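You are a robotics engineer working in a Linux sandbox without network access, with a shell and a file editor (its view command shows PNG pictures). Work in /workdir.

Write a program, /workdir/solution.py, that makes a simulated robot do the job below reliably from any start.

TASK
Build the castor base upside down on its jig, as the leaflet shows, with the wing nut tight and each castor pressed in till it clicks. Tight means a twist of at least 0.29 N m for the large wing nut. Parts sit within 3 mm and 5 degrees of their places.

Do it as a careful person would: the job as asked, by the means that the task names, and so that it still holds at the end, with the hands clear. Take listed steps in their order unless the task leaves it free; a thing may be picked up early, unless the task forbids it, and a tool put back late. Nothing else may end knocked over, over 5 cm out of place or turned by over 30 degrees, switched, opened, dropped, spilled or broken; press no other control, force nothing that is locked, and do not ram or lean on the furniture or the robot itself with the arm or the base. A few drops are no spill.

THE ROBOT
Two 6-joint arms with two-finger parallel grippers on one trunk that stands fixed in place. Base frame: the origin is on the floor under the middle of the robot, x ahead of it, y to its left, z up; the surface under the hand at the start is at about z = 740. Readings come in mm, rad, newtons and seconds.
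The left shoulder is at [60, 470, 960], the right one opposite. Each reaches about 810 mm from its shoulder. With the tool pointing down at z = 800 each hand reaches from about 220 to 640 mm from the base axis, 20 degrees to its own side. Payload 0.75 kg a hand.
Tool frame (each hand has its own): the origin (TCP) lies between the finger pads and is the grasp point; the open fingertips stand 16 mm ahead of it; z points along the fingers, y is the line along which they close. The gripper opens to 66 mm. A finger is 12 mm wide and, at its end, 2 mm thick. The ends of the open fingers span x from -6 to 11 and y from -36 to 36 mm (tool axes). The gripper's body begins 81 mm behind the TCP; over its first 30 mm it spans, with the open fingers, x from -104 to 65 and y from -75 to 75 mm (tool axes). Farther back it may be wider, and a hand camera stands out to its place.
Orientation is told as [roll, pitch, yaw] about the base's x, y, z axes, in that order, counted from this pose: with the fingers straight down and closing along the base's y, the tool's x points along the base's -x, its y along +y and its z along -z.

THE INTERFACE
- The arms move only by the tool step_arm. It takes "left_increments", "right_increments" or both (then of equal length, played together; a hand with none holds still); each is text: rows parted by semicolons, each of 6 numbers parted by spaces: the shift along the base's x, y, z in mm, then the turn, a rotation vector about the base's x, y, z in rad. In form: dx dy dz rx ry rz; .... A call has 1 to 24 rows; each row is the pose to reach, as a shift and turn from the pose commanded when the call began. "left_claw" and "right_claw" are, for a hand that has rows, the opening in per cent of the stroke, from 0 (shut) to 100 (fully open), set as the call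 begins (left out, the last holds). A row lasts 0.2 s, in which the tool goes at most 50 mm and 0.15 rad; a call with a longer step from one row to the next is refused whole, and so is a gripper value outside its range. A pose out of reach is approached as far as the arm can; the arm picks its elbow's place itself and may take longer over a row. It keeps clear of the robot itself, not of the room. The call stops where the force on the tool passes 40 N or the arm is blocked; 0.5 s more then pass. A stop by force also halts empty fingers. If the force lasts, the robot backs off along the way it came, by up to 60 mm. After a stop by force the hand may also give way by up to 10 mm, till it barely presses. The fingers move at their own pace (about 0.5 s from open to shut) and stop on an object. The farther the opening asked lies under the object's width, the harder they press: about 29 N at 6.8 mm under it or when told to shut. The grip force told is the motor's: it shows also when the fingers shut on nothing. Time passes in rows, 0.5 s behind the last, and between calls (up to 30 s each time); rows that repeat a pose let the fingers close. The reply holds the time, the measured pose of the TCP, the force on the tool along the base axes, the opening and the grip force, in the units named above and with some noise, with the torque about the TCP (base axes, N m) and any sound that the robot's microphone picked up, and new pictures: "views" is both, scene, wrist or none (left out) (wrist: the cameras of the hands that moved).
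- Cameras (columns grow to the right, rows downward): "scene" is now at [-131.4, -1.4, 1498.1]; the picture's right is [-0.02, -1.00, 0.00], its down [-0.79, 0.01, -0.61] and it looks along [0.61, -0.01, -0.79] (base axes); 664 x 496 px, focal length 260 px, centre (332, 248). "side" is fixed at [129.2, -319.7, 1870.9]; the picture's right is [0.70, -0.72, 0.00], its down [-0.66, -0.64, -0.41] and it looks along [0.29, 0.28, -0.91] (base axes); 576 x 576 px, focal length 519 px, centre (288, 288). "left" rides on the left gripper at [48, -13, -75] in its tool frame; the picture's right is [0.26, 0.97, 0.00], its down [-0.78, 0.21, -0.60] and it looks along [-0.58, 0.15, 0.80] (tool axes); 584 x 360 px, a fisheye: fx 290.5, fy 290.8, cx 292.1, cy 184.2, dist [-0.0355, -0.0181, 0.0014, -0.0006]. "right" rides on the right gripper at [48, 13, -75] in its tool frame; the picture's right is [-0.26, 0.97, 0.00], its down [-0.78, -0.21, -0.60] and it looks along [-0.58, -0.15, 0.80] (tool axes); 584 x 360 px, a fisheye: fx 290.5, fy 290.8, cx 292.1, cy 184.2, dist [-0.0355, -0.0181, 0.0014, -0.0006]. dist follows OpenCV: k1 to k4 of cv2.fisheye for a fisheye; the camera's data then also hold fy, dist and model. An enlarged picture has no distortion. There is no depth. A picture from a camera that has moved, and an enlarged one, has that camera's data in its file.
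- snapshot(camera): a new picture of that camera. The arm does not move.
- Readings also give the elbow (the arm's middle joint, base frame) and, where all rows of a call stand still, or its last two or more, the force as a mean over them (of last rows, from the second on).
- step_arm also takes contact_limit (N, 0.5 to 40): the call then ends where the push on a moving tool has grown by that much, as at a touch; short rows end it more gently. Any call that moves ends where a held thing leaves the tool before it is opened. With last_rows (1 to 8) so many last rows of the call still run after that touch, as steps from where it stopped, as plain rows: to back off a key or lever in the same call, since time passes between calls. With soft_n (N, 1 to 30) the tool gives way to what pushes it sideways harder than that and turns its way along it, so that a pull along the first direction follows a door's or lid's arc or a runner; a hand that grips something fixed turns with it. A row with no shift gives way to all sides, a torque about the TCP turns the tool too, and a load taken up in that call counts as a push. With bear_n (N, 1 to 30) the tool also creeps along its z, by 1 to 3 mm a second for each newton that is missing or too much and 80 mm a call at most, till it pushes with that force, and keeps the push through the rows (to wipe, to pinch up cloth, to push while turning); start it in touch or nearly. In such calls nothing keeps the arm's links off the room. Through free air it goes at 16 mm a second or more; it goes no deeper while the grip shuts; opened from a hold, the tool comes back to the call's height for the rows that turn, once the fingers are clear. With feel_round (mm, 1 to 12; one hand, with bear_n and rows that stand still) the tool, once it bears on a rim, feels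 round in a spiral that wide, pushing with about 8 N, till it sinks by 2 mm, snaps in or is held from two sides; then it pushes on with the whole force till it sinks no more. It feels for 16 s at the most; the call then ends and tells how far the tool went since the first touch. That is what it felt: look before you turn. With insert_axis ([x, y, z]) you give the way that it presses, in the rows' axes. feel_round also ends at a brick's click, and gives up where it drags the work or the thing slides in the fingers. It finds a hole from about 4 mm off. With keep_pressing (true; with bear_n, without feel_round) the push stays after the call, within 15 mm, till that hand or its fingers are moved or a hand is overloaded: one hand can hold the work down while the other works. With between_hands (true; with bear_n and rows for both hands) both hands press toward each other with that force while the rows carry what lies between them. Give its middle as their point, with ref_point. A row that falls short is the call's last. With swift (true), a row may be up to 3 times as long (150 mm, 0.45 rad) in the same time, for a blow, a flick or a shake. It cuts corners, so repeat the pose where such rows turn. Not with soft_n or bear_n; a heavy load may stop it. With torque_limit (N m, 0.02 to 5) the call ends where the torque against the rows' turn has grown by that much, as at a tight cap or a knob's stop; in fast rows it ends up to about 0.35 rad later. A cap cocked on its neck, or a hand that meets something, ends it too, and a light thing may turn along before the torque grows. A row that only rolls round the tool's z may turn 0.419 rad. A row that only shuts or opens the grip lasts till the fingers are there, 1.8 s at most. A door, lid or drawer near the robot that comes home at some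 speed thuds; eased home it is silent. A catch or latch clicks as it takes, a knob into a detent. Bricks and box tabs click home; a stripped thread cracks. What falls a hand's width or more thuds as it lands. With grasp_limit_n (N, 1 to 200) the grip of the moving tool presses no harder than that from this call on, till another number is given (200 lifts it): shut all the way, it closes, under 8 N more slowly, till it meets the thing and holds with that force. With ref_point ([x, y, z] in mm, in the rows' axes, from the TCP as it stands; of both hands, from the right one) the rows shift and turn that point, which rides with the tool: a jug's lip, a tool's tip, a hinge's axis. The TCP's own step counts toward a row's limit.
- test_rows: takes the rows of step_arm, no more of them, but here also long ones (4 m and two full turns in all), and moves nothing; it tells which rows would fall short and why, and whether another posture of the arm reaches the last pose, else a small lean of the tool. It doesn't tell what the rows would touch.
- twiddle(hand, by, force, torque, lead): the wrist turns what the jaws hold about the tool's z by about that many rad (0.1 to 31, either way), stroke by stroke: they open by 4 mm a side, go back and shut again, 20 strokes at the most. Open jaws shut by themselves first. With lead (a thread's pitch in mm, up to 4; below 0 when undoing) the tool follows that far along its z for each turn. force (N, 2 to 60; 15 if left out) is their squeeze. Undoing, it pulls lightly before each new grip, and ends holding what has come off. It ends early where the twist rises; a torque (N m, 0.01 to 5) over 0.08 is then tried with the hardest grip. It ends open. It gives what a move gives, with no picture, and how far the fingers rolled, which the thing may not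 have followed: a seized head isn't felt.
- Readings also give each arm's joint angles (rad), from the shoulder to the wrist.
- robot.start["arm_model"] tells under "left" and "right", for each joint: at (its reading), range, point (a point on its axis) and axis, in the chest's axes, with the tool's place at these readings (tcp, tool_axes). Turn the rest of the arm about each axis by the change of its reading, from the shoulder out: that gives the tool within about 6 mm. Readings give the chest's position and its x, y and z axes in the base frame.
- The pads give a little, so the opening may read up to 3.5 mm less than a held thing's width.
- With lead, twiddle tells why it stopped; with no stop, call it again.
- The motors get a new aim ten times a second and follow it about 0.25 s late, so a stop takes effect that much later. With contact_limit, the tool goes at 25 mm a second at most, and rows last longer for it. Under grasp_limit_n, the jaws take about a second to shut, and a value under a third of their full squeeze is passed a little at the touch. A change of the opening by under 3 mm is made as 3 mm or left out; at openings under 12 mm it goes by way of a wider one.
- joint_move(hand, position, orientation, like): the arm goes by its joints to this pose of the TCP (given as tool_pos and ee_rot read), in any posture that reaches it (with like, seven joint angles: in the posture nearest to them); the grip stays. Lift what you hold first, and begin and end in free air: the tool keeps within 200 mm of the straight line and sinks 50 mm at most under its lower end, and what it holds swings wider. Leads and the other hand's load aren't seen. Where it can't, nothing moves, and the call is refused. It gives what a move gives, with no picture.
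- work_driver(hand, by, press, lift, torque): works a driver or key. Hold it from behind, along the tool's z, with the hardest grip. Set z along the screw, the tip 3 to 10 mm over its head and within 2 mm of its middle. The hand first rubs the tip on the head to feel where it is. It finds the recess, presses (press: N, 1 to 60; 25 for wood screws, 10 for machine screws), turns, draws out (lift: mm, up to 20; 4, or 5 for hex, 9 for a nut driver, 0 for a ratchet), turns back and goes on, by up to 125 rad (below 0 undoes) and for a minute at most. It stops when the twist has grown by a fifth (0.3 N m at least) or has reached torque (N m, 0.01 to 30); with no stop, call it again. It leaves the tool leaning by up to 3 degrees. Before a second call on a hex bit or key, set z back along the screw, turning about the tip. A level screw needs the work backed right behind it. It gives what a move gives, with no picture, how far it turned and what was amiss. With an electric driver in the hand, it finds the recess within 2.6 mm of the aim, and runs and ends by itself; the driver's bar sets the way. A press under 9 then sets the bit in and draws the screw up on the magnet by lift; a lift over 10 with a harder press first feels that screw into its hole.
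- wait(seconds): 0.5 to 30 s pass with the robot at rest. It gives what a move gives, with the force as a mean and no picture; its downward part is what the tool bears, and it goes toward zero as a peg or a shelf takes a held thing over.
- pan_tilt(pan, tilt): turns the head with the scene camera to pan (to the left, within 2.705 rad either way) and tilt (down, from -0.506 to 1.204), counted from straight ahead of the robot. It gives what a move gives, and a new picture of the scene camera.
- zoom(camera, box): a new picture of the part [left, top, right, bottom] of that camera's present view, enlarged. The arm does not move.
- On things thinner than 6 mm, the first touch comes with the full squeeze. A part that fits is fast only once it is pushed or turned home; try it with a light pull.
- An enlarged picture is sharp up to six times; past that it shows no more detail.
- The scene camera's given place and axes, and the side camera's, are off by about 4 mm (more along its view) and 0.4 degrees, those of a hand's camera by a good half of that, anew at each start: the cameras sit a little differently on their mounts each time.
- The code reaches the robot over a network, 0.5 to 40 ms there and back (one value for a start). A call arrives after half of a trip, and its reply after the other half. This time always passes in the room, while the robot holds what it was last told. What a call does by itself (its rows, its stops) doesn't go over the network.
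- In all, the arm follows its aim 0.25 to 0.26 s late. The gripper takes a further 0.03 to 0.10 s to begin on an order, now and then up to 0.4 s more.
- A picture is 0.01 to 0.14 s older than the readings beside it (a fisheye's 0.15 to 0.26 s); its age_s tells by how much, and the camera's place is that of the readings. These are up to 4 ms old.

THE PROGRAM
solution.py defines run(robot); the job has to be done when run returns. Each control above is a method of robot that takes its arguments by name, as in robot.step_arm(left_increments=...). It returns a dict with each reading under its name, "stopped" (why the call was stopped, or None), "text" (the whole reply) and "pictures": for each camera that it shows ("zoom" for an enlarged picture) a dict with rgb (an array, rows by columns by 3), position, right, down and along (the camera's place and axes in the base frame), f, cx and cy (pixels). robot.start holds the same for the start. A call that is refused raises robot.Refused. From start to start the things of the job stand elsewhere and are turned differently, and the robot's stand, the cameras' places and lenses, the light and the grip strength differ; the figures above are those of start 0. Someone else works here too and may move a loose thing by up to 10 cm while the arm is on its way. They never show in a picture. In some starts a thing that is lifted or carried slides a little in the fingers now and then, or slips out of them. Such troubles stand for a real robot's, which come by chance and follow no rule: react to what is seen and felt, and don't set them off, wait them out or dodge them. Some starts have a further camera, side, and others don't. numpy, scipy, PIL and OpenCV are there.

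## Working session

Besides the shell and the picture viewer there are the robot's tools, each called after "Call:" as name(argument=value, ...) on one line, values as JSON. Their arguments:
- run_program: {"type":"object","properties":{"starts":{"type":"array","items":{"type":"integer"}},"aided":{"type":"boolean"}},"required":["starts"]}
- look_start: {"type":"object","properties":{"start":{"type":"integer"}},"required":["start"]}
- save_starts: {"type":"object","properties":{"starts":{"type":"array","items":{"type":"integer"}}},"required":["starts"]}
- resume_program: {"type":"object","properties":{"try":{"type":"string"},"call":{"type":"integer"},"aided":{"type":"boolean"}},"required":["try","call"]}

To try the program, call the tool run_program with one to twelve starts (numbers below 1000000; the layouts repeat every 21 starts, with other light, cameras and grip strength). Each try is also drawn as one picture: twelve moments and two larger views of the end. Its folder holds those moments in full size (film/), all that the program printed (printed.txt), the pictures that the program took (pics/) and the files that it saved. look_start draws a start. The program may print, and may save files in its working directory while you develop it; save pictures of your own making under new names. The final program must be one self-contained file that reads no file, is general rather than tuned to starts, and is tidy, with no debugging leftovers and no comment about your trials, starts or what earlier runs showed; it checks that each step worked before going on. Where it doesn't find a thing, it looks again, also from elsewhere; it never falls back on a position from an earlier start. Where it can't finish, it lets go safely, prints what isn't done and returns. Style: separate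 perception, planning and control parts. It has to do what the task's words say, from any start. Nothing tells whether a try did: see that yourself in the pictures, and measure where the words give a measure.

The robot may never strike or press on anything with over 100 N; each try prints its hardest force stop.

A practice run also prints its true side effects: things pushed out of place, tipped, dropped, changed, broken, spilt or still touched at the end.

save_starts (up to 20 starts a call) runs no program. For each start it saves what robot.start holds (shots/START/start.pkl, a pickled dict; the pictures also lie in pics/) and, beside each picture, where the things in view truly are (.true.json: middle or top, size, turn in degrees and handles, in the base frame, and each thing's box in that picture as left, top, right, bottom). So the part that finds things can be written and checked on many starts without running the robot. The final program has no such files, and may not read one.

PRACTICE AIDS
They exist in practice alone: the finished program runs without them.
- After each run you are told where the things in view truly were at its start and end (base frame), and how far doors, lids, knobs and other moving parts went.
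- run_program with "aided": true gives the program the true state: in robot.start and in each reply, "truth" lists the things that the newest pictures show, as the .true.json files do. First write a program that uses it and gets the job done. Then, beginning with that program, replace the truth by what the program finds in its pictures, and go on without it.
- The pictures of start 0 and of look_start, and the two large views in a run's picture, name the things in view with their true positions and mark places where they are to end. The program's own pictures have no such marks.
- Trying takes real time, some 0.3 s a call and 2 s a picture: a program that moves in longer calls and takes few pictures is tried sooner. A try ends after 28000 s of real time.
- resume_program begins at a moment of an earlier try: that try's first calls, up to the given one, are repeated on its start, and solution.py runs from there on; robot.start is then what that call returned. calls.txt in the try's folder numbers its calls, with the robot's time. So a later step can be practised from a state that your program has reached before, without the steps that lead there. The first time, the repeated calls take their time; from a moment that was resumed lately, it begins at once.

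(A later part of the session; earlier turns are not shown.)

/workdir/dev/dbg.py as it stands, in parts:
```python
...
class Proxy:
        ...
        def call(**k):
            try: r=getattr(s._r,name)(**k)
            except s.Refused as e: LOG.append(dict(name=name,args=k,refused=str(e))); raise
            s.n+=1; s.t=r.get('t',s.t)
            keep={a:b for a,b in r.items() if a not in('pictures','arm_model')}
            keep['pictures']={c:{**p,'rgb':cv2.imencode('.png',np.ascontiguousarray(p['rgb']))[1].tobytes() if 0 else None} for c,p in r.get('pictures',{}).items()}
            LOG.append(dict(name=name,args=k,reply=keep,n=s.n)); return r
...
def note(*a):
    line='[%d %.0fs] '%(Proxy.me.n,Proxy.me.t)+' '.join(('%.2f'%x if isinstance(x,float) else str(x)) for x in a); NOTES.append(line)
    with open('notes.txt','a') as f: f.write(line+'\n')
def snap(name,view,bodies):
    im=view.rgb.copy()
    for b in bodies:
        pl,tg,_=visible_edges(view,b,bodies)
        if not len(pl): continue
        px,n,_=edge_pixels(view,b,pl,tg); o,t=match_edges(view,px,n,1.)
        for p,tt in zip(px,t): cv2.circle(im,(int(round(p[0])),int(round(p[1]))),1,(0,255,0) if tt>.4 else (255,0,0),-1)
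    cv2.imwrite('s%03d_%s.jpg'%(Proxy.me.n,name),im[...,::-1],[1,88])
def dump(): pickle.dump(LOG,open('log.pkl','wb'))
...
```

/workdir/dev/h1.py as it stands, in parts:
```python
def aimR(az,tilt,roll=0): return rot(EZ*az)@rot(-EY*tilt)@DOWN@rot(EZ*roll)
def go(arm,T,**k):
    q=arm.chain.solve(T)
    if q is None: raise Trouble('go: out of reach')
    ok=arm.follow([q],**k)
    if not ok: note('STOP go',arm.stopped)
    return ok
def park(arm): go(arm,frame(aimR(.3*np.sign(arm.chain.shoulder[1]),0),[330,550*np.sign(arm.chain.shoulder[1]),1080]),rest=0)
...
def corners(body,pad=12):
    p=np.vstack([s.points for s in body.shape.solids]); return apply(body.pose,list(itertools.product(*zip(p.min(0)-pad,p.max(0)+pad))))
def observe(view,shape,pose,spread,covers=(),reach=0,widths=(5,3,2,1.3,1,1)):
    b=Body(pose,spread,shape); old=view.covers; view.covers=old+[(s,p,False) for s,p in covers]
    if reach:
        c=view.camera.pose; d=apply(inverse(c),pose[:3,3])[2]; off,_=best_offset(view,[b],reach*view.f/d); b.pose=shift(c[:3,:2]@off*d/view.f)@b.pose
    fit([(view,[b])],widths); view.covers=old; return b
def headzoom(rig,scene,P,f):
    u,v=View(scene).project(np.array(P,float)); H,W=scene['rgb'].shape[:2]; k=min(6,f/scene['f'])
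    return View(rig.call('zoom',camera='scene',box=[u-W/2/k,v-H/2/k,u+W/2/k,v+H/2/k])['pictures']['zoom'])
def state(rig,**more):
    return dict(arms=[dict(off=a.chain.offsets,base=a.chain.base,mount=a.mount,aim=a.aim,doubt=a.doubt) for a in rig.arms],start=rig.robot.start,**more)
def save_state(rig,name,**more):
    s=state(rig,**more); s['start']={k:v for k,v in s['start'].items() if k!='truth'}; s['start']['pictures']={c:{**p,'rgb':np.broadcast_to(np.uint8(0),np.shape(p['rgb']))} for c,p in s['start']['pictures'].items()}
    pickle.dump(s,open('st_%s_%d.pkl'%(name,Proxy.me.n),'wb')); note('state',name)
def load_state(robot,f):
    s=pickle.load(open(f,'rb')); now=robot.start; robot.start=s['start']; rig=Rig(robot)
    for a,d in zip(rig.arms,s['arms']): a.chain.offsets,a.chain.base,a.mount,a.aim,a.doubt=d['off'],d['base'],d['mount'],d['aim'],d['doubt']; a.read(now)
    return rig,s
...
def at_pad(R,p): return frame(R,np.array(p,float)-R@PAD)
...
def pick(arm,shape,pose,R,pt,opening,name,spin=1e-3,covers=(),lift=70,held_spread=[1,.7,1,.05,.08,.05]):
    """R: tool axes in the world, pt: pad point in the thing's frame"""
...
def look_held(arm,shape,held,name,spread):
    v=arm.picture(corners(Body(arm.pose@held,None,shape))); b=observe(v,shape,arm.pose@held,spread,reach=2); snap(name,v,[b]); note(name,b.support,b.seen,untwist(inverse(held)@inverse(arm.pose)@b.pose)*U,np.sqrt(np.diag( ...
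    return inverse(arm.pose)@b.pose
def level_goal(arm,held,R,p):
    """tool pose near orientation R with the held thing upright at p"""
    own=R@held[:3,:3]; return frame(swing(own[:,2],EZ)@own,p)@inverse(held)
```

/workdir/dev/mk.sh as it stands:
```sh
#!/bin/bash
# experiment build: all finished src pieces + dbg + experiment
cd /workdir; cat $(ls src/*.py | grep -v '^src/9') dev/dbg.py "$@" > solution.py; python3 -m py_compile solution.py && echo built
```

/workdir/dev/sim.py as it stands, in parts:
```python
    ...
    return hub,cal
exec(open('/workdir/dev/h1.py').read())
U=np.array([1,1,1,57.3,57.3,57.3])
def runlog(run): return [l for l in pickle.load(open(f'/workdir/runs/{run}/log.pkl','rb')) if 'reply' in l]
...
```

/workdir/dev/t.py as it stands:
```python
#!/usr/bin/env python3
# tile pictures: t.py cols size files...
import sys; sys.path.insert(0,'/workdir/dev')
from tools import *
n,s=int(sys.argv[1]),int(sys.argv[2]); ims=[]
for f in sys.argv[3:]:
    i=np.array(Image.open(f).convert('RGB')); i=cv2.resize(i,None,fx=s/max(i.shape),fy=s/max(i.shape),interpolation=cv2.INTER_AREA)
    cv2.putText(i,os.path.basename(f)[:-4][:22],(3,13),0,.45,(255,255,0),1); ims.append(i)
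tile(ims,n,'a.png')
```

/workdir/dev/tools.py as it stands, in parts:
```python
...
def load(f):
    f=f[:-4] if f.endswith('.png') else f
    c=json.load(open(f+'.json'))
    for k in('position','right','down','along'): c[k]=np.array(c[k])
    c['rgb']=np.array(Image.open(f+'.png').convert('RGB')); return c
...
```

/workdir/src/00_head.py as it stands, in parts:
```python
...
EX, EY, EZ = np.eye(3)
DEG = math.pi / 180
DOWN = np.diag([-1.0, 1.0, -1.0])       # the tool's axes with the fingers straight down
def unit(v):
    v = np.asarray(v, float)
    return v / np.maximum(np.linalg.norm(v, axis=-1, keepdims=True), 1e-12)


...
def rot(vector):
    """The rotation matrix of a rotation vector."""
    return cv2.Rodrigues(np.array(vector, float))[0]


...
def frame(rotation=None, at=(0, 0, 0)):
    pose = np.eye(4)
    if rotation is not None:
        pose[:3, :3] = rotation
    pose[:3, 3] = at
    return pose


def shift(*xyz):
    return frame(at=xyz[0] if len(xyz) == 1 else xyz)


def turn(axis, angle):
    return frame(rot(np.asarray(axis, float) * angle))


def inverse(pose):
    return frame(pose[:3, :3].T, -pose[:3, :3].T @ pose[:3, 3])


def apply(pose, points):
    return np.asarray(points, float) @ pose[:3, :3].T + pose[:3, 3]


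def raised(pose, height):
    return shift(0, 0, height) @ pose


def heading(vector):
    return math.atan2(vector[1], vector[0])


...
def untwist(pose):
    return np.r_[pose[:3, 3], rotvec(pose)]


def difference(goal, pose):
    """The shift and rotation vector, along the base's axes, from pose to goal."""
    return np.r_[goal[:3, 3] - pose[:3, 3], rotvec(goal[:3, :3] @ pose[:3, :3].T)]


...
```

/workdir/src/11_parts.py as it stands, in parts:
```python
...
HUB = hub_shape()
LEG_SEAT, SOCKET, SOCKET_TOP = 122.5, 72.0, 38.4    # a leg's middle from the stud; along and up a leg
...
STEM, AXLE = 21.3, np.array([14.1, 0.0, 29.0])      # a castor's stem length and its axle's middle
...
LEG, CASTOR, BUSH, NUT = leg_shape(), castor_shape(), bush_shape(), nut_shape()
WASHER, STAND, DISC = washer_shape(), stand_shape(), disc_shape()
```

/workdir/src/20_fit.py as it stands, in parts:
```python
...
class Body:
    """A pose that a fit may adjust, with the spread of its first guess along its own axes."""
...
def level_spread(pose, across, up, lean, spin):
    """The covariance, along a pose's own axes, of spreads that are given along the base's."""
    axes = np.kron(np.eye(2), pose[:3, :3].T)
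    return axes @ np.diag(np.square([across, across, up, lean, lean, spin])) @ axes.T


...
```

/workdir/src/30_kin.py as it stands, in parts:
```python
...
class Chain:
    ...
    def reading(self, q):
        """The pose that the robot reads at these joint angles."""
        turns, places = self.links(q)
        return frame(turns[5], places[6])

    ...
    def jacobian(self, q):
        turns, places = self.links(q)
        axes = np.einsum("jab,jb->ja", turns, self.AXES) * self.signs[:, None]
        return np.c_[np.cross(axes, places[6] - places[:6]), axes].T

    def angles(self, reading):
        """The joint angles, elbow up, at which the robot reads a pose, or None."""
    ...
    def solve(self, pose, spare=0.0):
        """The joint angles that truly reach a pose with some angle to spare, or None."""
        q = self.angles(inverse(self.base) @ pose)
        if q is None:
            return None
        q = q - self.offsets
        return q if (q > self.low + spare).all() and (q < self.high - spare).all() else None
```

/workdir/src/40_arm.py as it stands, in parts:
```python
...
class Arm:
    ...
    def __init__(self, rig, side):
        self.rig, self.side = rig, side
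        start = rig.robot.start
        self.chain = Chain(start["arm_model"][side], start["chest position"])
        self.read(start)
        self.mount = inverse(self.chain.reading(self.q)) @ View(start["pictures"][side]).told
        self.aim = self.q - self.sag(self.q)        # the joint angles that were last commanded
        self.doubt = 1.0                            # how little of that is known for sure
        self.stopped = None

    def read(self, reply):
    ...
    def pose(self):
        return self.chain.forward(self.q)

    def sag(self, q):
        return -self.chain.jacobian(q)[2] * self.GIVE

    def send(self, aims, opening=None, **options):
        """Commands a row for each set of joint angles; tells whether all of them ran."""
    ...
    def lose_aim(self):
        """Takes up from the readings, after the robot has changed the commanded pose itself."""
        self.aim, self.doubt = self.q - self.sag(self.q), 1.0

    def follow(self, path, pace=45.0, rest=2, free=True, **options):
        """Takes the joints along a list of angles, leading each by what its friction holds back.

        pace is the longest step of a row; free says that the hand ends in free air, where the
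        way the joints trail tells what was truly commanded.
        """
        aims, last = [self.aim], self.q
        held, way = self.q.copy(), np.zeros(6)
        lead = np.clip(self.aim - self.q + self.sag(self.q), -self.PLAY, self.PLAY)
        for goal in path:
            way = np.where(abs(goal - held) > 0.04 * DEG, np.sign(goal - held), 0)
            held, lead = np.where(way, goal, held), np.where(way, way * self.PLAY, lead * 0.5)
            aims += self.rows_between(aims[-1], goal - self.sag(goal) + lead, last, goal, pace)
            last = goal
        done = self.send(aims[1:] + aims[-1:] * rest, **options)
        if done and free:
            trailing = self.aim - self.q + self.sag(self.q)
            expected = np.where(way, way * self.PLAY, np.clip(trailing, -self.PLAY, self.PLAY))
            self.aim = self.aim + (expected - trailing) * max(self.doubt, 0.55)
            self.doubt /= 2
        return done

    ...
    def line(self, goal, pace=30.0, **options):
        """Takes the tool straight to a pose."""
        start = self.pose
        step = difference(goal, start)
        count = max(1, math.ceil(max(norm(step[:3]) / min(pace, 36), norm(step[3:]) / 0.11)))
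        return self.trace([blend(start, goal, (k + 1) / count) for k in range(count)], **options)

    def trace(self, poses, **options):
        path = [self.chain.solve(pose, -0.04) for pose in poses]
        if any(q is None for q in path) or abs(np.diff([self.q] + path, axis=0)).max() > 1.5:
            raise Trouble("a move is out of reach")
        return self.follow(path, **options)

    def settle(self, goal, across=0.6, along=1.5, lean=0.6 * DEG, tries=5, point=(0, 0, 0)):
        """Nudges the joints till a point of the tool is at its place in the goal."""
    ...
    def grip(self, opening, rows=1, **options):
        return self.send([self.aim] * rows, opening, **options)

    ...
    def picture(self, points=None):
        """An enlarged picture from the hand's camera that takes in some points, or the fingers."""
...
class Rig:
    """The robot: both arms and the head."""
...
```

View /workdir/viz/a.png

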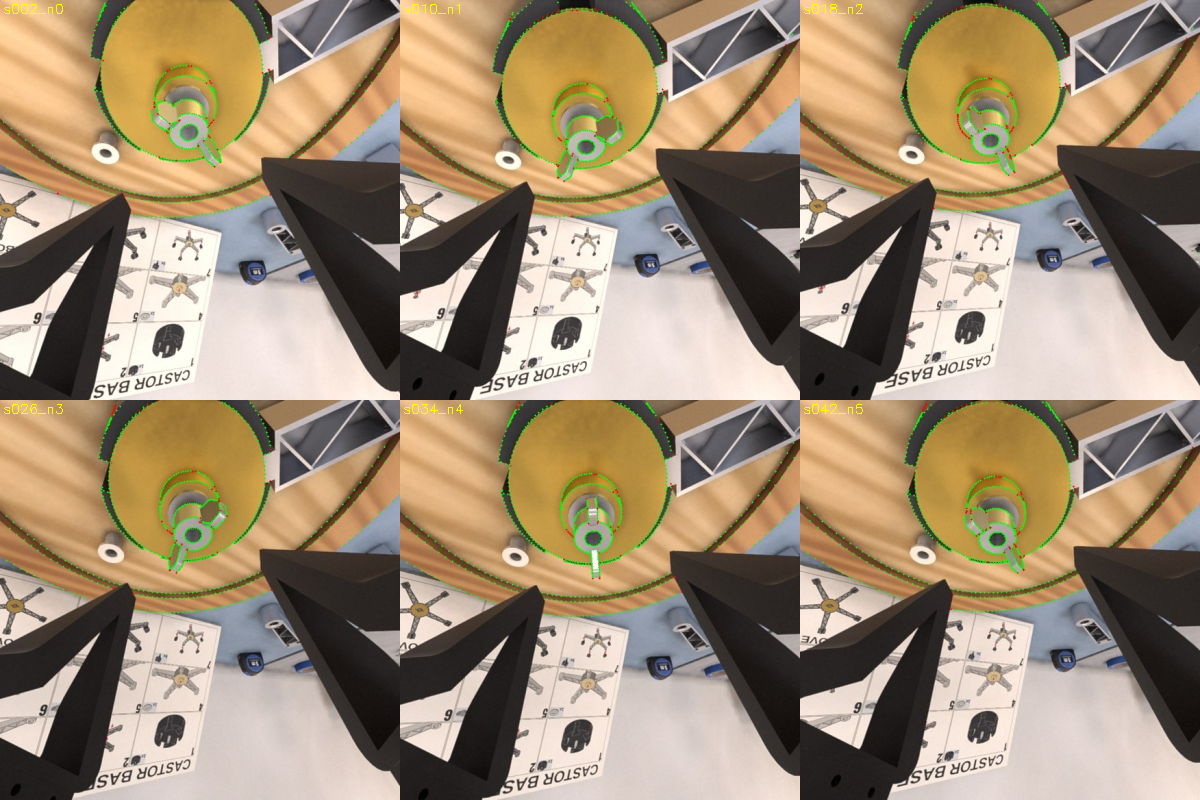

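```bash
cd /workdir
cat > dev/e_5.py <<'EOF'
def main(robot):
    rig,s=load_state(robot,'/workdir/runs/011_start0/st_nuton_43.pkl'); L,R=rig.arms; H=s['hub']; R.lose_aim()
    az=heading(H[:3,3]-R.chain.shoulder); c=H[:3,3]; TIP=np.array([0,0,16.2])
    t=next(t for t in np.arange(0,40)*DEG if all(R.chain.solve(frame(aimR(az,t),c+[0,0,z]-aimR(az,t)@TIP),.05) is not None for z in(88,125))); note('tilt',t/DEG)
    N=H@shift(0,0,87.5)@turn(EZ,-101*DEG)
    def tip(roll,z): A=aimR(az,t,roll); return frame(A,c+[0,0,z]-aimR(az,t)@TIP)
    def look(name):
        nonlocal N,H
        v=R.picture(corners(Body(raised(H,62),None,DISC),20))
        h=observe(v,HUB,H,level_spread(H,1.5,1,.004,.3),covers=[(DISC,raised(H,62))],widths=(8,5,3,2,1.3,1,1)); H=h.pose
        d=observe(v,DISC,raised(H,62),level_spread(H,1,1,.004,.001),covers=[(NUT,N)],widths=(3,2,1.3,1,1))
        best=max((observe(v,NUT,N@turn(EZ,a),level_spread(N,1,3,.02,.2),widths=(8,5,3,2,1.3,1,1)) for a in np.arange(8)*math.pi/8),key=lambda b:b.support); N=best.pose; snap(name,v,[h,d,best])
        note(name,best.support,'nut on disc',(inverse(d.pose)@N)[:3,3],'lean',N[:2,2]*57,'yaw',heading(N[:,0])/DEG%180,'hub',heading(H[:,0])/DEG,h.support)
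    def roll(to,**k):
        base=R.chain.reading(R.aim); d=to-R.aim[5]; n=max(1,math.ceil(abs(d)/.4)); aims=[R.aim+np.r_[0,0,0,0,0,d*(i+1)/n] for i in range(n)]; return R.send(aims,**k)
    R.line(tip(0,125),opening=31); roll(-2.9)
    for k in range(7):
        look('n%d'%k); z=N[2,3]-740
        # roll at which the closing axis is square to the wings
        rs=np.arange(-2.95,.3,.02); r0=rs[np.argmin([abs(aimR(az,t,r)[:,1]@N[:3,0]) for r in rs])]
        roll(r0); T=lambda z:frame(R.pose[:3,:3],tip(0,z)[:3,3])
        R.trace([T(z+25),T(z+15),T(z+7)]); note('in',r0,R.opening,difference(T(z+7),R.pose)*U,R.force,R.torque@R.pose[:3,2]); P=R.pose
        for r in np.linspace(r0,2.95,4)[1:]:
            roll(r); note('roll',R.stopped,R.opening,(R.aim[5]-R.q[5])/DEG,R.pose[:3,3]-P[:3,3],R.force,R.torque@R.pose[:3,2])
        if k<2: R.picture(corners(Body(raised(H,80),None,NUT)))
        roll(2.7); R.trace([T(z+20),T(125)]); roll(-2.9); save_state(rig,'fork',hub=H,nut=N)
    look('end')
EOF
dev/mk.sh dev/h1.py dev/e_5.py
```

```text
built
```

Call:
resume_program(try="011_start0", call=133)

```text
start 0: the program ran to its end; ended at 253 s after 60 calls; force stops 0; side effects: none; picture: runs/013_start0/film.png
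truly, at the start (base frame, mm): stool leg middle [405.0, 237.0, 760.0], turned 5.0 degrees; castor bush middle [279.0, -311.0, 752.0], turned 180.0 degrees; stool leg middle [338.0, 379.0, 760.0], turned -111.0 degrees; castor bush middle [358.0, -165.0, 752.0], turned -89.0 degrees; stool leg middle [452.0, 390.0, 760.0], turned 89.0 degrees; castor bush middle [290.0, -134.0, 750.0], turned -36.0 degrees; stool leg middle [514.0, 373.0, 760.0], turned 90.0 degrees; castor bush middle [597.0, -15.0, 764.0], turned 129.0 degrees; stool leg middle [646.0, 360.0, 760.0], turned -109.0 degrees; castor bush middle [484.0, -227.0, 752.0], turned 160.0 degrees; clamp disc middle [670.0, -269.0, 748.0], turned -97.0 degrees; clamp washer middle [330.0, -250.0, 763.0], turned -90.0 degrees; stool castor middle [293.0, -167.0, 761.0], turned 28.0 degrees; stool castor middle [663.0, -341.0, 761.0], turned -1.0 degrees; stool castor middle [448.0, -515.0, 761.0], turned 132.0 degrees; stool castor middle [536.0, -255.0, 761.0], turned 74.0 degrees
truly, at the end (base frame, mm): stool leg middle [404.0, 91.0, 782.0], turned 142.0 degrees; castor bush middle [279.0, -311.0, 752.0], turned 180.0 degrees; stool leg middle [338.0, 379.0, 760.0], turned -111.0 degrees; castor bush middle [358.0, -165.0, 752.0], turned -89.0 degrees; stool leg middle [452.0, 390.0, 760.0], turned 89.0 degrees; castor bush middle [290.0, -134.0, 750.0], turned -36.0 degrees; stool leg middle [514.0, 373.0, 760.0], turned 90.0 degrees; castor bush middle [597.0, -15.0, 764.0], turned 129.0 degrees; stool leg middle [646.0, 360.0, 760.0], turned -109.0 degrees; castor bush middle [484.0, -227.0, 752.0], turned 160.0 degrees; clamp disc middle [500.0, 15.0, 810.0], turned -71.0 degrees; clamp washer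 middle [500.0, 15.0, 819.0], turned -176.0 degrees; stool castor middle [293.0, -167.0, 761.0], turned 28.0 degrees; stool castor middle [669.0, -364.0, 761.0], turned -1.0 degrees; stool castor middle [448.0, -515.0, 761.0], turned 132.0 degrees; stool castor middle [536.0, -255.0, 761.0], turned 74.0 degrees
Traceback (most recent call last):
  File "solution.py", line 963, in run
    try: main(Proxy(robot))
         ~~~~^^^^^^^^^^^^^^
  File "solution.py", line 1051, in main
    R.trace([T(z+25),T(z+15),T(z+7)]); note('in',r0,R.opening,difference(T(z+7),R.pose)*U,R.force,R.torque@R.pose[:3,2]); P=R.pose
    ~~~~~~~^^^^^^^^^^^^^^^^^^^^^^^^^^
  File "solution.py", line 860, in trace
    raise Trouble("a move is out of reach")
<run_path>.Trouble: a move is out of reach
```

```bash
cd /workdir; cat runs/013_start0/notes.txt; Z=($(ls runs/013_start0/pics/*zoom.png | tail -8));  dev/t.py 4 330 ${Z[@]}
```

```text
[0 169s] tilt 17.00
[3 172s] n0 0.74 nut on disc [ 4.18  1.24 37.95] lean [-1.13  0.24] yaw 83.27 hub 5.50 0.46
[5 175s] in -0.63 30.80 [-0.35 -0.17  8.79  0.    0.    0.  ] [2.3 2.5 1.1] 0.02
[6 177s] roll False 31.10 0.45 [-0.24 -2.71 -1.31] [ 1.  -0.3  0.5] -0.02
[7 178s] roll False 31.90 0.46 [-5.4   2.06 -1.21] [-1.8 -1.9  0.3] -0.06
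[8 180s] roll stopped in row 3 (right hand): the held thing left the tool; the commanded pose is now the measured one 30.80 0.00 [-7.82 11.46 11.65] [-7.4 -6.4  0.9] 0.03
[12 185s] state fork
[13 185s] n1 0.33 nut on disc [ 4.13  1.59 39.61] lean [-1.19  0.58] yaw 140.07 hub 5.14 0.32
[15 188s] in -1.61 30.80 [-0.8   1.49  0.41  0.    0.    0.  ] [ 7.3  7.  -0.7] 0.00
[16 190s] roll False 30.80 0.54 [ 1.56  2.24 19.95] [-2.2 -3.   1. ] -0.02
[17 191s] roll False 30.80 0.74 [-0.56  1.5   1.24] [ 1.  -0.5 -2.4] -0.02
[18 193s] roll False 31.10 0.89 [0.06 1.07 4.37] [-2.2 -2.1 -2.2] 0.03
[22 198s] state fork
[23 198s] n2 0.49 nut on disc [ 1.32 -0.98 32.03] lean [-1.59  1.54] yaw 119.89 hub 1.30 0.66
[25 202s] in -1.27 30.80 [-0.99  1.8   1.74  0.    0.    0.  ] [ 7.4  8.1 -1.5] -0.01
[26 203s] roll False 30.80 0.16 [ 2.2   1.33 13.47] [ 1.  -0.5  0.8] -0.03
[27 204s] roll False 31.10 0.70 [ 9.64 -5.93 13.83] [-5.4 -7.  -1.6] -0.06
[28 206s] roll False 30.50 0.93 [ 6.86 -3.76  7.39] [7.2 5.9 2.3] -0.05
[31 211s] state fork
[32 211s] n3 0.65 nut on disc [ 0.2   0.54 26.44] lean [-1.67  0.96] yaw 20.22 hub 3.92 0.44
[34 214s] in -2.63 30.80 [-0.16 -0.5  -6.56  0.    0.    0.  ] [ 5.3  4.6 -0.3] 0.00
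[35 215s] roll False 31.10 0.77 [-0.77  4.6   8.92] [0.1 1.7 4.6] -0.09
[36 217s] roll False 31.40 0.42 [ 5.67  0.56 14.49] [-2.7 -4.8  2.4] -0.03
[37 218s] roll False 31.10 0.39 [ 7.66 -4.04 11.05] [2.2 0.2 1.5] 0.00
[40 224s] state fork
[41 224s] n4 0.69 nut on disc [ 1.06  3.24 30.43] lean [-0.65  0.44] yaw 162.83 hub 1.05 0.45
[43 227s] in -1.99 31.10 [-1.27  0.22  3.49  0.    0.    0.  ] [7.8 8.7 0.4] 0.01
[44 229s] roll False 31.10 0.77 [-0.14  3.69 11.92] [ 0.4  0.6 -0.7] -0.09
[45 230s] roll False 30.80 0.94 [ 4.47 -1.51 15.81] [2.4 3.  7.4] -0.07
[46 232s] roll False 30.20 1.42 [-1.98 -3.31 18.98] [-14.2 -15.5   9.5] -0.14
[49 237s] state fork
[50 237s] n5 0.65 nut on disc [ 0.67  3.47 30.6 ] lean [-0.    0.29] yaw 147.48 hub -0.06 0.44
[52 240s] in -1.73 30.80 [ -2.37  -1.25 -25.5    0.     0.     0.  ] [-0.8 -1.3  0.7] 0.00
[53 242s] roll False 30.80 0.62 [-0.67  0.77 -9.07] [-2.1 -1.9 -0.4] 0.01
[54 243s] roll False 30.80 0.86 [12.49 -8.74 -2.45] [8.3 4.5 6.3] -0.07
[55 245s] roll False 30.80 0.10 [-0.66  2.3  -1.63] [1.9 0.6 0.6] 0.02
[58 251s] state fork
[59 251s] n6 0.66 nut on disc [ 3.78  2.47 35.58] lean [-0.32 -0.98] yaw 116.61 hub -2.33 0.45
```

View /workdir/viz/a.png

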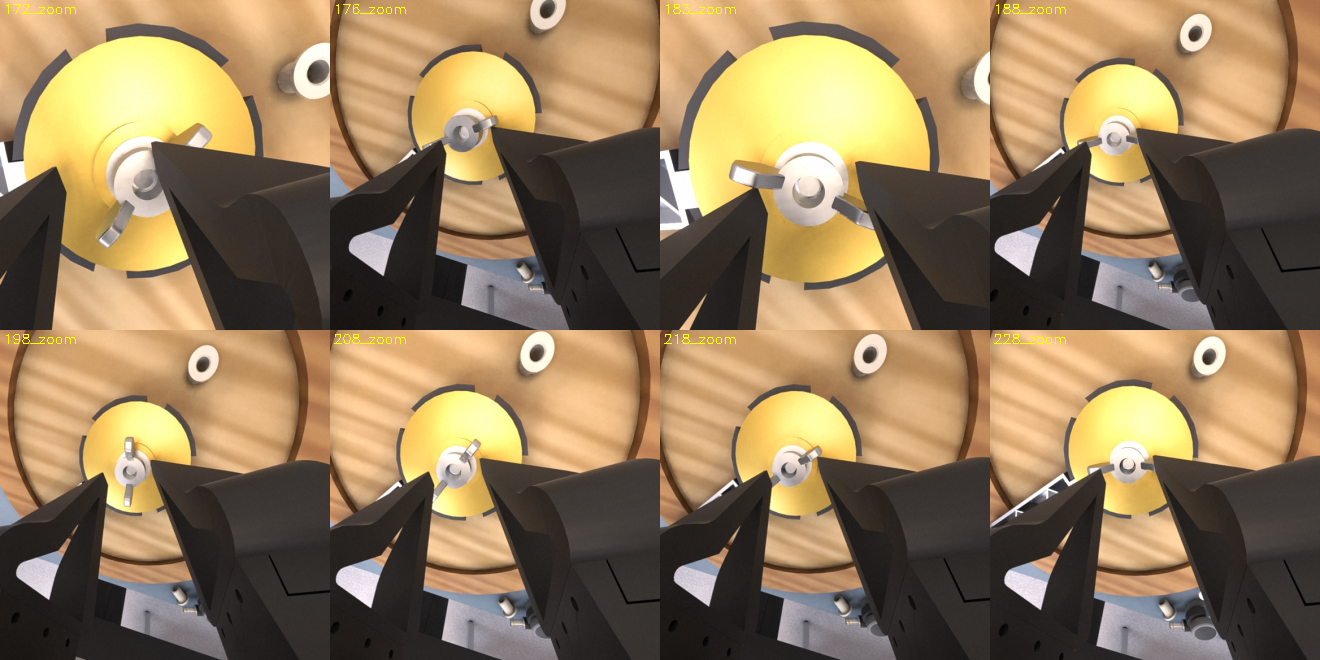

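```bash
cd /workdir/dev; python3 -c "
from sim import *
L=runlog('013_start0')
for l in L[:26]:
    r=l['reply']
    if 'right_tool_pos' in r:
        rows=l['args'].get('right_increments','').split(';')
        print(l['n'],r['t'],len(rows),np.array(rows[-1].split(),float).round(2),r['right_tool_pos'],np.array(r['right_joint angles'])[[0,1,3,4,5,6]])
    else: print(l['n'],r['pictures']['zoom'].get('age_s'))
print(L[1]['reply']['text'][:700]); print(L[15]['reply']['text'][:300])
"
```

```text
1 169.8 3 [-4.8  -1.47  4.21 -0.07  0.04  0.01] [500.4, 7.1, 894.4] [0.82  1.049 0.431 0.017 1.353 0.035]
2 171.9 8 [ 0.   -0.    0.   -0.61 -0.72  2.78] [499.5, 7.3, 890.2] [ 0.822  1.068  0.405  0.012  1.368 -2.896]
3 0.201
4 173.9 6 [ 0.    0.    0.    0.47  0.56 -2.15] [498.4, 7.1, 880.6] [ 0.824  1.073  0.428  0.014  1.354 -0.644]
5 175.4 5 [ -3.24  -0.48 -41.66  -0.02   0.02   0.01] [497.3, 7.3, 849.1] [ 0.826  1.073  0.529  0.014  1.258 -0.641]
6 176.7 3 [ 0.    0.    0.    0.23  0.27 -1.15] [497.0, 4.6, 847.8] [0.824 1.075 0.529 0.009 1.269 0.555]
7 178.0 3 [ 0.    0.    0.    0.23  0.27 -1.14] [491.9, 9.4, 847.9] [0.834 1.079 0.524 0.009 1.272 1.747]
8 179.8 3 [ 0.    0.    0.    0.23  0.27 -1.14] [489.6, 18.8, 860.7] [0.845 1.075 0.49  0.014 1.278 2.936]
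9 0.216
10 180.6 1 [ 0.    0.    0.   -0.05 -0.06  0.22] [489.3, 18.3, 853.9] [0.845 1.075 0.513 0.016 1.26  2.704]
11 181.9 4 [  6.84 -12.64  10.7   -0.01   0.01  -0.  ] [494.1, 7.4, 865.2] [0.826 1.058 0.508 0.023 1.3   2.681]
12 185.2 14 [ 0.    0.    0.    0.13  0.16 -0.67] [498.8, 1.4, 862.1] [ 0.817  1.075  0.478  0.014  1.325 -2.894]
13 0.23
14 186.8 4 [ 0.    0.    0.    0.23  0.3  -1.23] [497.4, 5.5, 871.6] [ 0.824  1.1    0.401  0.014  1.374 -1.616]
15 188.3 5 [ 3.05  1.6   5.67  0.   -0.02 -0.  ] [497.5, 5.6, 857.3] [ 0.826  1.124  0.398  0.005  1.365 -1.609]
16 189.7 4 [ 0.    0.    0.    0.29  0.34 -1.45] [499.0, 7.8, 877.2] [ 0.826  1.131  0.321  0.009  1.415 -0.099]
17 191.2 4 [ 0.    0.    0.    0.3   0.34 -1.45] [496.9, 7.1, 858.6] [0.824 1.145 0.351 0.021 1.393 1.415]
18 192.6 4 [ 0.    0.    0.    0.3   0.34 -1.45] [497.6, 6.7, 861.7] [0.824 1.11  0.414 0.016 1.353 2.934]
19 0.22
20 193.4 1 [ 0.    0.    0.   -0.05 -0.06  0.24] [498.5, 7.2, 864.7] [0.824 1.108 0.405 0.016 1.356 2.697]
21 194.7 4 [-1.9  -0.82  7.49 -0.01  0.01  0.  ] [498.1, 8.0, 885.2] [0.824 1.11  0.337 0.017 1.414 2.695]
22 198.4 15 [ 0.    0.    0.    0.13  0.15 -0.65] [496.2, 6.5, 868.9] [ 0.824  1.131  0.344  0.017  1.41  -2.906]
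23 0.212
24 200.1 5 [ 0.    0.    0.    0.31  0.36 -1.56] [498.6, 6.1, 883.2] [ 0.824  1.129  0.304  0.007  1.436 -1.281]
25 201.6 5 [  1.32   0.93 -15.59   0.01  -0.02   0.  ] [497.8, 5.3, 851.5] [ 0.827  1.096  0.475  0.     1.307 -1.278]
26 202.9 4 [ 0.    0.    0.    0.29  0.32 -1.34] [500.0, 6.6, 864.9] [ 0.827  1.089  0.447 -0.003  1.326  0.131]
t: 171.9
left_tool_pos: [333.3, 545.9, 1086.0]
left_ee_rot: [-0.03, -0.035, 0.316]
left_ft_force: [0.7, -0.9, -0.1]
left_torque: [-0.02, 0.0, 0.0]
left_grip_width: 49.8
left_finger_force: 0.1
left_joint angles: [-0.291, -0.271, 0.0, 1.773, 0.03, 1.604, 0.024]
left_elbow: [38.2, 462.9, 1265.0]
right_tool_pos: [499.5, 7.3, 890.2]
right_ee_rot: [-0.089, 0.286, -2.58]
right_ft_force: [-3.5, -3.6, -0.1]
right_torque: [0.08, 0.0, 0.0]
right_grip_width: 30.8
right_finger_force: 0.0
right_joint angles: [0.822, 1.068, 0.0, 0.405, 0.012, 1.368, -2.896]
right_elbow: [258.1, -256.1, 1052.0]
right joints allow a turn about the tool's z of: [5.934, 0.0]
chest position: [-0.1, -0.1, 960.1]
chest axes: [[1.
t: 189.7
left_tool_pos: [333.2, 545.9, 1086.0]
left_ee_rot: [-0.03, -0.035, 0.316]
left_ft_force: [0.1, 1.0, -0.4]
left_torque: [0.02, 0.02, 0.01]
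left_grip_width: 49.8
left_finger_force: 0.0
left_joint angles: [-0.291, -0.272, 0.0, 1.773, 0.03, 1.604, 0.024]
left_elbow: [38.2, 462.9, 1265.0]
right_
```

```bash
cd /workdir; cat > dev/e_6.py <<'EOF'
def main(robot):
    rig=Rig(robot); L,R=rig.arms
    def show(tag,T): note(tag,difference(R.chain.reading(R.q),T)*U,((R.chain.angles(T)-R.q)/DEG))
    def rows(ps,T0,**k): return rig.call('step_arm',right_increments='; '.join(' '.join('%.4f'%v for v in difference(p,T0)) for p in ps),**k)
    T=frame(aimR(-.3,0),[330,-550,1080]); e=Rotation.from_matrix(T[:3,:3]@DOWN.T).as_euler('xyz')
    r=rig.call('joint_move',hand='right',position=T[:3,3].tolist(),orientation=e.tolist()); note(r['text'][:60].replace('\n','|'),'...',r['text'][-250:].replace('\n','|'),r['stopped']); show('jm',T)
    rows([T]*3,T); show('hold',T)
    T2=frame(aimR(.6,.3),[530,-130,950]); e=Rotation.from_matrix(T2[:3,:3]@DOWN.T).as_euler('xyz')
    r=rig.call('joint_move',hand='right',position=T2[:3,3].tolist(),orientation=e.tolist()); show('jm2',T2); rows([T2]*3,T2); show('hold',T2); T=T2
    for d in(-2.8,5.6,-5.6,2.8):
        n=math.ceil(abs(d)/.4); ps=[T@turn(EZ,d*(i+1)/n) for i in range(n)]; rows(ps,T); T=ps[-1]; show('roll',T)
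    for dz in(20,-20,20,-20):
        ps=[raised(T,dz)]; rows(ps,T); T=ps[-1]; show('z',T)
    r=rows([raised(T,-30)],T,contact_limit=.5); note(r['stopped']); show('cl',T)
    r=rows([T@turn(EZ,.4),T@turn(EZ,.8)],T,torque_limit=.02); note(r['stopped']); show('tl',T)
    r=rows([T]*3,T,bear_n=1); note(r['stopped'],r['text'][-300:].replace('\n','|')); show('bear',T)
EOF
dev/mk.sh dev/h1.py dev/e_6.py
```

```text
built
```

Call:
run_program(starts=[0])

```text
start 0: the program ran to its end; ended at 23 s after 15 calls; force stops 0; side effects: none; picture: runs/014_start0/film.png
truly, at the start (base frame, mm): stool leg middle [405.0, 237.0, 760.0], turned 5.0 degrees; castor bush middle [279.0, -311.0, 752.0], turned 180.0 degrees; stool leg middle [338.0, 379.0, 760.0], turned -111.0 degrees; castor bush middle [358.0, -165.0, 752.0], turned -89.0 degrees; stool leg middle [452.0, 390.0, 760.0], turned 89.0 degrees; castor bush middle [290.0, -134.0, 750.0], turned -36.0 degrees; stool leg middle [514.0, 373.0, 760.0], turned 90.0 degrees; castor bush middle [597.0, -15.0, 764.0], turned 129.0 degrees; stool leg middle [646.0, 360.0, 760.0], turned -109.0 degrees; castor bush middle [484.0, -227.0, 752.0], turned 160.0 degrees; clamp disc middle [670.0, -269.0, 748.0], turned -97.0 degrees; clamp washer middle [330.0, -250.0, 763.0], turned -90.0 degrees; stool castor middle [293.0, -167.0, 761.0], turned 28.0 degrees; stool castor middle [663.0, -341.0, 761.0], turned -1.0 degrees; stool castor middle [448.0, -515.0, 761.0], turned 132.0 degrees; stool castor middle [536.0, -255.0, 761.0], turned 74.0 degrees
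truly, at the end (base frame, mm): stool leg middle [405.0, 237.0, 760.0], turned 5.0 degrees; castor bush middle [279.0, -311.0, 752.0], turned 180.0 degrees; stool leg middle [338.0, 379.0, 760.0], turned -111.0 degrees; castor bush middle [358.0, -165.0, 752.0], turned -89.0 degrees; stool leg middle [452.0, 390.0, 760.0], turned 89.0 degrees; castor bush middle [290.0, -134.0, 750.0], turned -36.0 degrees; stool leg middle [514.0, 373.0, 760.0], turned 90.0 degrees; castor bush middle [597.0, -15.0, 764.0], turned 129.0 degrees; stool leg middle [646.0, 360.0, 760.0], turned -109.0 degrees; castor bush middle [484.0, -227.0, 752.0], turned 160.0 degrees; clamp disc middle [670.0, -269.0, 748.0], turned -97.0 degrees; clamp washer middle [330.0, -250.0, 763.0], turned -90.0 degrees; stool castor middle [293.0, -167.0, 761.0], turned 28.0 degrees; stool castor middle [663.0, -341.0, 761.0], turned -1.0 degrees; stool castor middle [448.0, -515.0, 761.0], turned 132.0 degrees; stool castor middle [536.0, -255.0, 761.0], turned 74.0 degrees
```

```bash
cd /workdir; cat runs/014_start0/notes.txt
```

```text
[1 2s] t: 2.3|left_tool_pos: [351.3, 226.4, 1078.3]|left_ee_rot: [0 ... ce: 0.1|right_joint angles: [-0.29, -0.236, 0.0, 1.778, 0.002, 1.623, 0.01]|right_elbow: [49.0, -466.9, 1266.2]|chest position: [-0.1, -0.1, 960.1]|chest axes: [[1.0, -0.0001, 0.0], [0.0001, 1.0, 0.0], [0.0, 0.0, 1.0]]|head pan, tilt: [-0.017, 0.913] None
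[1 2s] jm [ 1.5  -0.4  -5.9   0.5   1.23 -0.  ] [ 0.08 -1.11 -0.09 -0.13 -0.12  0.08]
[2 3s] hold [ 1.3  -0.3  -5.9   0.5   1.23  0.11] [ 0.07 -1.07 -0.13 -0.13 -0.12  0.18]
[3 5s] jm2 [-5.   -1.1  -8.8  -0.78  1.14  0.  ] [-0.21 -0.18 -1.12  0.02 -0.08 -0.22]
[4 6s] hold [-3.7  -2.1  -8.5  -0.71  1.04 -0.17] [-0.06 -0.19 -1.06  0.03 -0.01 -0.24]
[5 8s] roll [-2.4  -0.8  -8.7  -0.37  0.98 -0.27] [-0.01 -0.44 -0.7  -0.2   0.13 -0.27]
[6 12s] roll [-2.1  -1.1  -8.4  -0.87  0.97  0.5 ] [-0.03 -0.67 -0.19 -0.   -0.43  0.49]
[7 15s] roll [ -2.5   -1.2  -11.5   -0.51   1.3   -0.23] [ 0.05 -0.71 -0.7  -0.31  0.06 -0.15]
[8 17s] roll [ -1.5   -2.5  -10.8   -0.97   0.93  -0.14] [ 0.02 -0.68 -0.63  0.28 -0.02 -0.15]
[9 18s] z [ -1.    -2.2  -16.4   -1.13   1.17  -0.25] [ 0.02 -1.06 -0.99  0.3   0.43 -0.26]
[10 18s] z [-0.9  -2.1  -9.8  -0.84  0.74 -0.25] [ 0.01 -0.65 -0.53  0.33  0.09 -0.29]
[11 19s] z [ -2.4   -2.9  -19.1   -1.29   1.41  -0.25] [-0.   -0.96 -1.64  0.3   0.69 -0.29]
[12 20s] z [ -1.2   -1.9  -11.2   -0.84   0.74  -0.25] [-0.03 -0.66 -0.78  0.34  0.35 -0.33]
[13 21s] stopped in row 1 (right hand): the force on the tool changed by as much as was asked; the commanded pose now lies on the row's line, as far along as the tool got
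[13 21s] cl [ -2.2   -2.5  -15.7   -0.98   0.86  -0.27] [-0.06 -0.66 -1.62  0.41  1.01 -0.4 ]
[14 22s] None
[14 22s] tl [ -2.6   -2.3  -13.6    9.76   8.23 -43.65] [ -0.02  -0.68  -1.16   0.18   0.39 -45.57]
[15 23s] None 1|right_joint angles: [0.63, 0.63, 0.0, 1.07, -0.014, 1.166, 0.833]|right_elbow: [242.1, -337.9, 1167.1]|right joints allow a turn about the tool's z of: [2.094, -3.84]|chest position: [-0.1, -0.1, 960.1]|chest axes: [[1.0, 0.0, 0.0], [0.0, 1.0, 0.0], [0.0, 0.0, 1.0]]|head pan, tilt: [-0.017, 0.913]
[15 23s] bear [ -2.3   -2.2  -13.6    9.86   8.16 -44.03] [ -0.06  -0.69  -1.15   0.31   0.47 -46.03]
```

```bash
cd /workdir
python3 - <<'EOF'
s=open('/workdir/src/40_arm.py').read()
s=s.replace('''        self.aim = self.q - self.sag(self.q)        # the joint angles that were last commanded
        self.doubt = 1.0                            # how little of that is known for sure
        self.stopped = None
''','''        self.bias = np.zeros(6)                     # where the joints rest, beyond their sag
        self.aim = self.q - self.sag(self.q)        # the joint angles that were last commanded
        self.synced = False                         # whether those are known, not just guessed
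        self.stopped = None
''')
s=s.replace('''        return -self.chain.jacobian(q)[2] * self.GIVE
''','''        return self.bias - self.chain.jacobian(q)[2] * self.GIVE
''')
s=s.replace('''        self.aim, self.doubt = self.q - self.sag(self.q), 1.0
''','''        self.aim, self.synced = self.q - self.sag(self.q), False

    def sync(self, q=None):
        """Commands a pose outright, in free air, so that the steps from it are known again."""
        q = self.q if q is None else q
        aim = q - self.sag(q)
        pose = self.chain.reading(aim)
        angles = Rotation.from_matrix(pose[:3, :3] @ DOWN).as_euler("xyz")
        reply = self.rig.call("joint_move", hand=self.side, position=pose[:3, 3].tolist(),
                              orientation=angles.tolist(), like=np.insert(aim, 2, 0).tolist())
        self.aim, self.synced = aim, True
        if reply["stopped"] or abs(self.q - q).max() > 0.1:
            self.lose_aim()
''')
s=s.replace('''            self.aim = self.aim + (expected - trailing) * max(self.doubt, 0.55)
            self.doubt /= 2
''','''            self.bias = self.bias + (expected - trailing) * 0.55
''')
open('/workdir/src/40_arm.py','w').write(s)
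s=open('/workdir/dev/h1.py').read()
s=s.replace("aim=a.aim,doubt=a.doubt)","aim=a.aim,bias=a.bias)").replace("a.aim,a.doubt=d['off'],d['base'],d['mount'],d['aim'],d['doubt']","a.aim,a.bias=d['off'],d['base'],d['mount'],d['aim'],d.get('bias',np.zeros(6))")
open('/workdir/dev/h1.py','w').write(s)
EOF
cat > dev/e_7.py <<'EOF'
def main(robot):
    rig,s=load_state(robot,'/workdir/runs/009_start0/st_leg1_56.pkl'); L,R=rig.arms; H=s['hub']; o=np.array([-3.6,3.3,0]); c=H[:3,3]
    for a in rig.arms: a.sync(); note(a.synced)
    scene=rig.call('pan_tilt',pan=0,tilt=.85)['pictures']['scene']; TIP=np.array([3.8,0,16.2])
    def tip(a,z,side=-21): 
        p=apply(shift(c)@turn(EZ,a),[165,side,z]); A=aimR(heading(p-L.chain.shoulder),15*DEG); return frame(A,p-A@TIP)
    a0=heading(H[:,0])+144*DEG; go(L,tip(a0,110,-32),opening=0); L.line(tip(a0,36,-32)); L.trace([tip(a0+a,36) for a in np.linspace(0,72,15)*DEG],free=False); note('pushed',difference(tip(a0+72*DEG,36),L.pose)*U,L.force)
    L.trace([tip(a0+70*DEG,40),tip(a0+69*DEG,70),tip(a0+69*DEG,110)]); park(L); H=H@turn(EZ,72*DEG); leg=H@turn(EZ,144*DEG)@shift(LEG_SEAT,0,22)
    B=shift(np.array([358,-165,740])+o); az=heading(B[:3,3]-R.chain.shoulder)
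    held=pick(R,BUSH,B,aimR(az,0),[0,0,23.5],42,'bush')
    goal=lambda z:level_goal(R,held,aimR(az,0),apply(leg,[SOCKET,0,SOCKET_TOP+z]))
    go(R,goal(50)); R.line(goal(25)); v=R.picture(); b=observe(v,LEG,leg,level_spread(leg,3,1,.004,.03),covers=[(BUSH,R.pose@held)],reach=10); snap('socket',v,[b]); note('leg',b.support,b.seen,difference(b.pose,leg)*U,np.sqrt(np.diag(b.covariance))*U); leg=b.pose
    held=look_held(R,BUSH,held,'bush_h2',[.7,.4,.7,.02,.04,.02]); pt=held[:3,3]; sock=leg@shift(SOCKET,0,SOCKET_TOP)
    R.line(goal(6),pace=10); R.settle(goal(5),.4,1.5,.7*DEG,point=pt); note('at',untwist(inverse(sock)@R.pose@held)*U,R.force)
    for z in(-4,-12,-20):
        R.line(goal(z),pace=4,free=False); note('down',z,R.stopped,untwist(inverse(sock)@R.pose@held)*U,R.force,[l for l in rig.text.split('\n') if 'sound' in l or 'click' in l])
    held=look_held(R,BUSH,held,'bush_h3',[.7,.4,2,.02,.04,.02]); R.grip(42,2); R.line(raised(R.pose,35))
    def seen(name):
        nonlocal leg,sock
        v=R.picture(corners(Body(sock,None,WASHER),30)); l=observe(v,LEG,leg,level_spread(leg,2,1,.004,.02),covers=[(BUSH,raised(sock,-20))]); leg=l.pose; sock=leg@shift(SOCKET,0,SOCKET_TOP)
        b=observe(v,BUSH,raised(sock,-20),level_spread(sock,.3,4,.02,.001),covers=[(LEG,leg)],widths=(12,8,5,3,2,1.3,1,1)); snap(name,v,[l,b]); note(name,b.support,untwist(inverse(sock)@b.pose)*U)
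    seen('b_in'); A=aimR(az,0,math.pi/2*0); T=lambda z:frame(A,apply(sock,[0,0,z])+A[:,1]*8.5-A@TIP)
    R.line(T(20),opening=0); 
    for z in(5,0,-6,-12,-18):
        R.line(T(z),pace=6,free=False); note('press',z,difference(R.pose,T(0))*U,R.force,[l for l in rig.text.split('\n') if 'sound' in l or 'click' in l])
    R.line(T(40),opening=60); seen('b_pressed'); save_state(rig,'bush',hub=H,leg=leg)
    # castor
    z=unit([451-433,-500+519,0]); C=pickle.load(open('/workdir/dev/castor0.pkl','rb')); z=C[:3,2]
    for roll in(0,math.pi):
        A=aimR(heading(-z),0,roll); q=R.chain.solve(at_pad(A,apply(C,AXLE))); note(roll,q)
        if q is not None and abs(q[5])<2.6: break
    up=np.sign(C[2,1]); held=pick(R,CASTOR,C,A,AXLE+[0,up*11,0],62,'castor',spin=.1,lift=140,held_spread=[1,1,1,.05,.08,.05]); save_state(rig,'castor',hub=H,leg=leg,held=held)
    C=R.pose@held; ax=unit(np.cross(-C[:3,2],-EZ)); pv=R.pose[:3,3]
    for k in(.5,1):
        Q=rot(ax*k*math.pi/2)@C[:3,:3]; best=None
        for a in np.arange(24)*15*DEG:
            G=frame(rot(EZ*a)@Q,[420,-330,950])@inverse(held); q=R.chain.solve(G,.1)
            if q is not None and (best is None or abs(q-R.q).max()<abs(best-R.q).max()): best=q
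        R.follow([best]); note('turned',best,R.stopped,R.opening); v=R.picture(); b=observe(v,CASTOR,R.pose@held,[1,1,1,.05,.1,.05]); snap('turned',v,[b]); note(b.support,untwist(inverse(held)@inverse(R.pose)@b.pose)*U); headzoom(rig,scene,R.pose[:3,3],1560)
EOF
cd dev; cat >> m_castor.py <<'EOF'
pickle.dump(c.pose,open('castor0.pkl','wb'))
EOF
python3 m_castor.py | tail -4; cd ..; dev/mk.sh dev/h1.py dev/e_7.py
```

```text
[[  -0.672   -0.       0.741  455.456]
 [   0.741   -0.       0.672 -525.751]
 [   0.       1.       0.001  761.002]
 [   0.       0.       0.       1.   ]]
built
```

Call:
resume_program(try="009_start0", call=56)

```text
start 0: the program ran to its end; ended at 155 s after 54 calls; force stops 1, the hardest at 44 N; side effects: sb castor2 wheels is still touched; picture: runs/015_start0/film.png
truly, at the start (base frame, mm): stool leg middle [405.0, 237.0, 760.0], turned 5.0 degrees; castor bush middle [279.0, -311.0, 752.0], turned 180.0 degrees; stool leg middle [338.0, 379.0, 760.0], turned -111.0 degrees; castor bush middle [358.0, -165.0, 752.0], turned -89.0 degrees; stool leg middle [452.0, 390.0, 760.0], turned 89.0 degrees; castor bush middle [290.0, -134.0, 750.0], turned -36.0 degrees; stool leg middle [514.0, 373.0, 760.0], turned 90.0 degrees; castor bush middle [597.0, -15.0, 764.0], turned 129.0 degrees; stool leg middle [646.0, 360.0, 760.0], turned -109.0 degrees; castor bush middle [484.0, -227.0, 752.0], turned 160.0 degrees; clamp disc middle [670.0, -269.0, 748.0], turned -97.0 degrees; clamp washer middle [330.0, -250.0, 763.0], turned -90.0 degrees; stool castor middle [293.0, -167.0, 761.0], turned 28.0 degrees; stool castor middle [663.0, -341.0, 761.0], turned -1.0 degrees; stool castor middle [448.0, -515.0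, 761.0], turned 132.0 degrees; stool castor middle [536.0, -255.0, 761.0], turned 74.0 degrees
truly, at the end (base frame, mm): stool leg middle [401.0, -55.0, 782.0], turned -145.0 degrees; castor bush middle [279.0, -311.0, 752.0], turned 180.0 degrees; stool leg middle [338.0, 379.0, 760.0], turned -111.0 degrees; castor bush middle [341.0, -96.0, 790.0], turned -93.0 degrees; stool leg middle [452.0, 390.0, 760.0], turned 89.0 degrees; castor bush middle [290.0, -134.0, 750.0], turned -36.0 degrees; stool leg middle [514.0, 373.0, 760.0], turned 90.0 degrees; castor bush middle [597.0, -15.0, 764.0], turned 129.0 degrees; stool leg middle [646.0, 360.0, 760.0], turned -109.0 degrees; castor bush middle [484.0, -227.0, 752.0], turned 160.0 degrees; clamp disc middle [670.0, -269.0, 748.0], turned -97.0 degrees; clamp washer middle [330.0, -250.0, 763.0], turned -90.0 degrees; stool castor middle [293.0, -167.0, 761.0], turned 28.0 degrees; stool castor middle [663.0, -341.0, 761.0], turned -1.0 degrees; stool castor middle [402.0, -337.0, 951.0], turned -167.0 degrees; stool castor middle [536.0, -255.0, 761.0], turned 74.0 degrees
```

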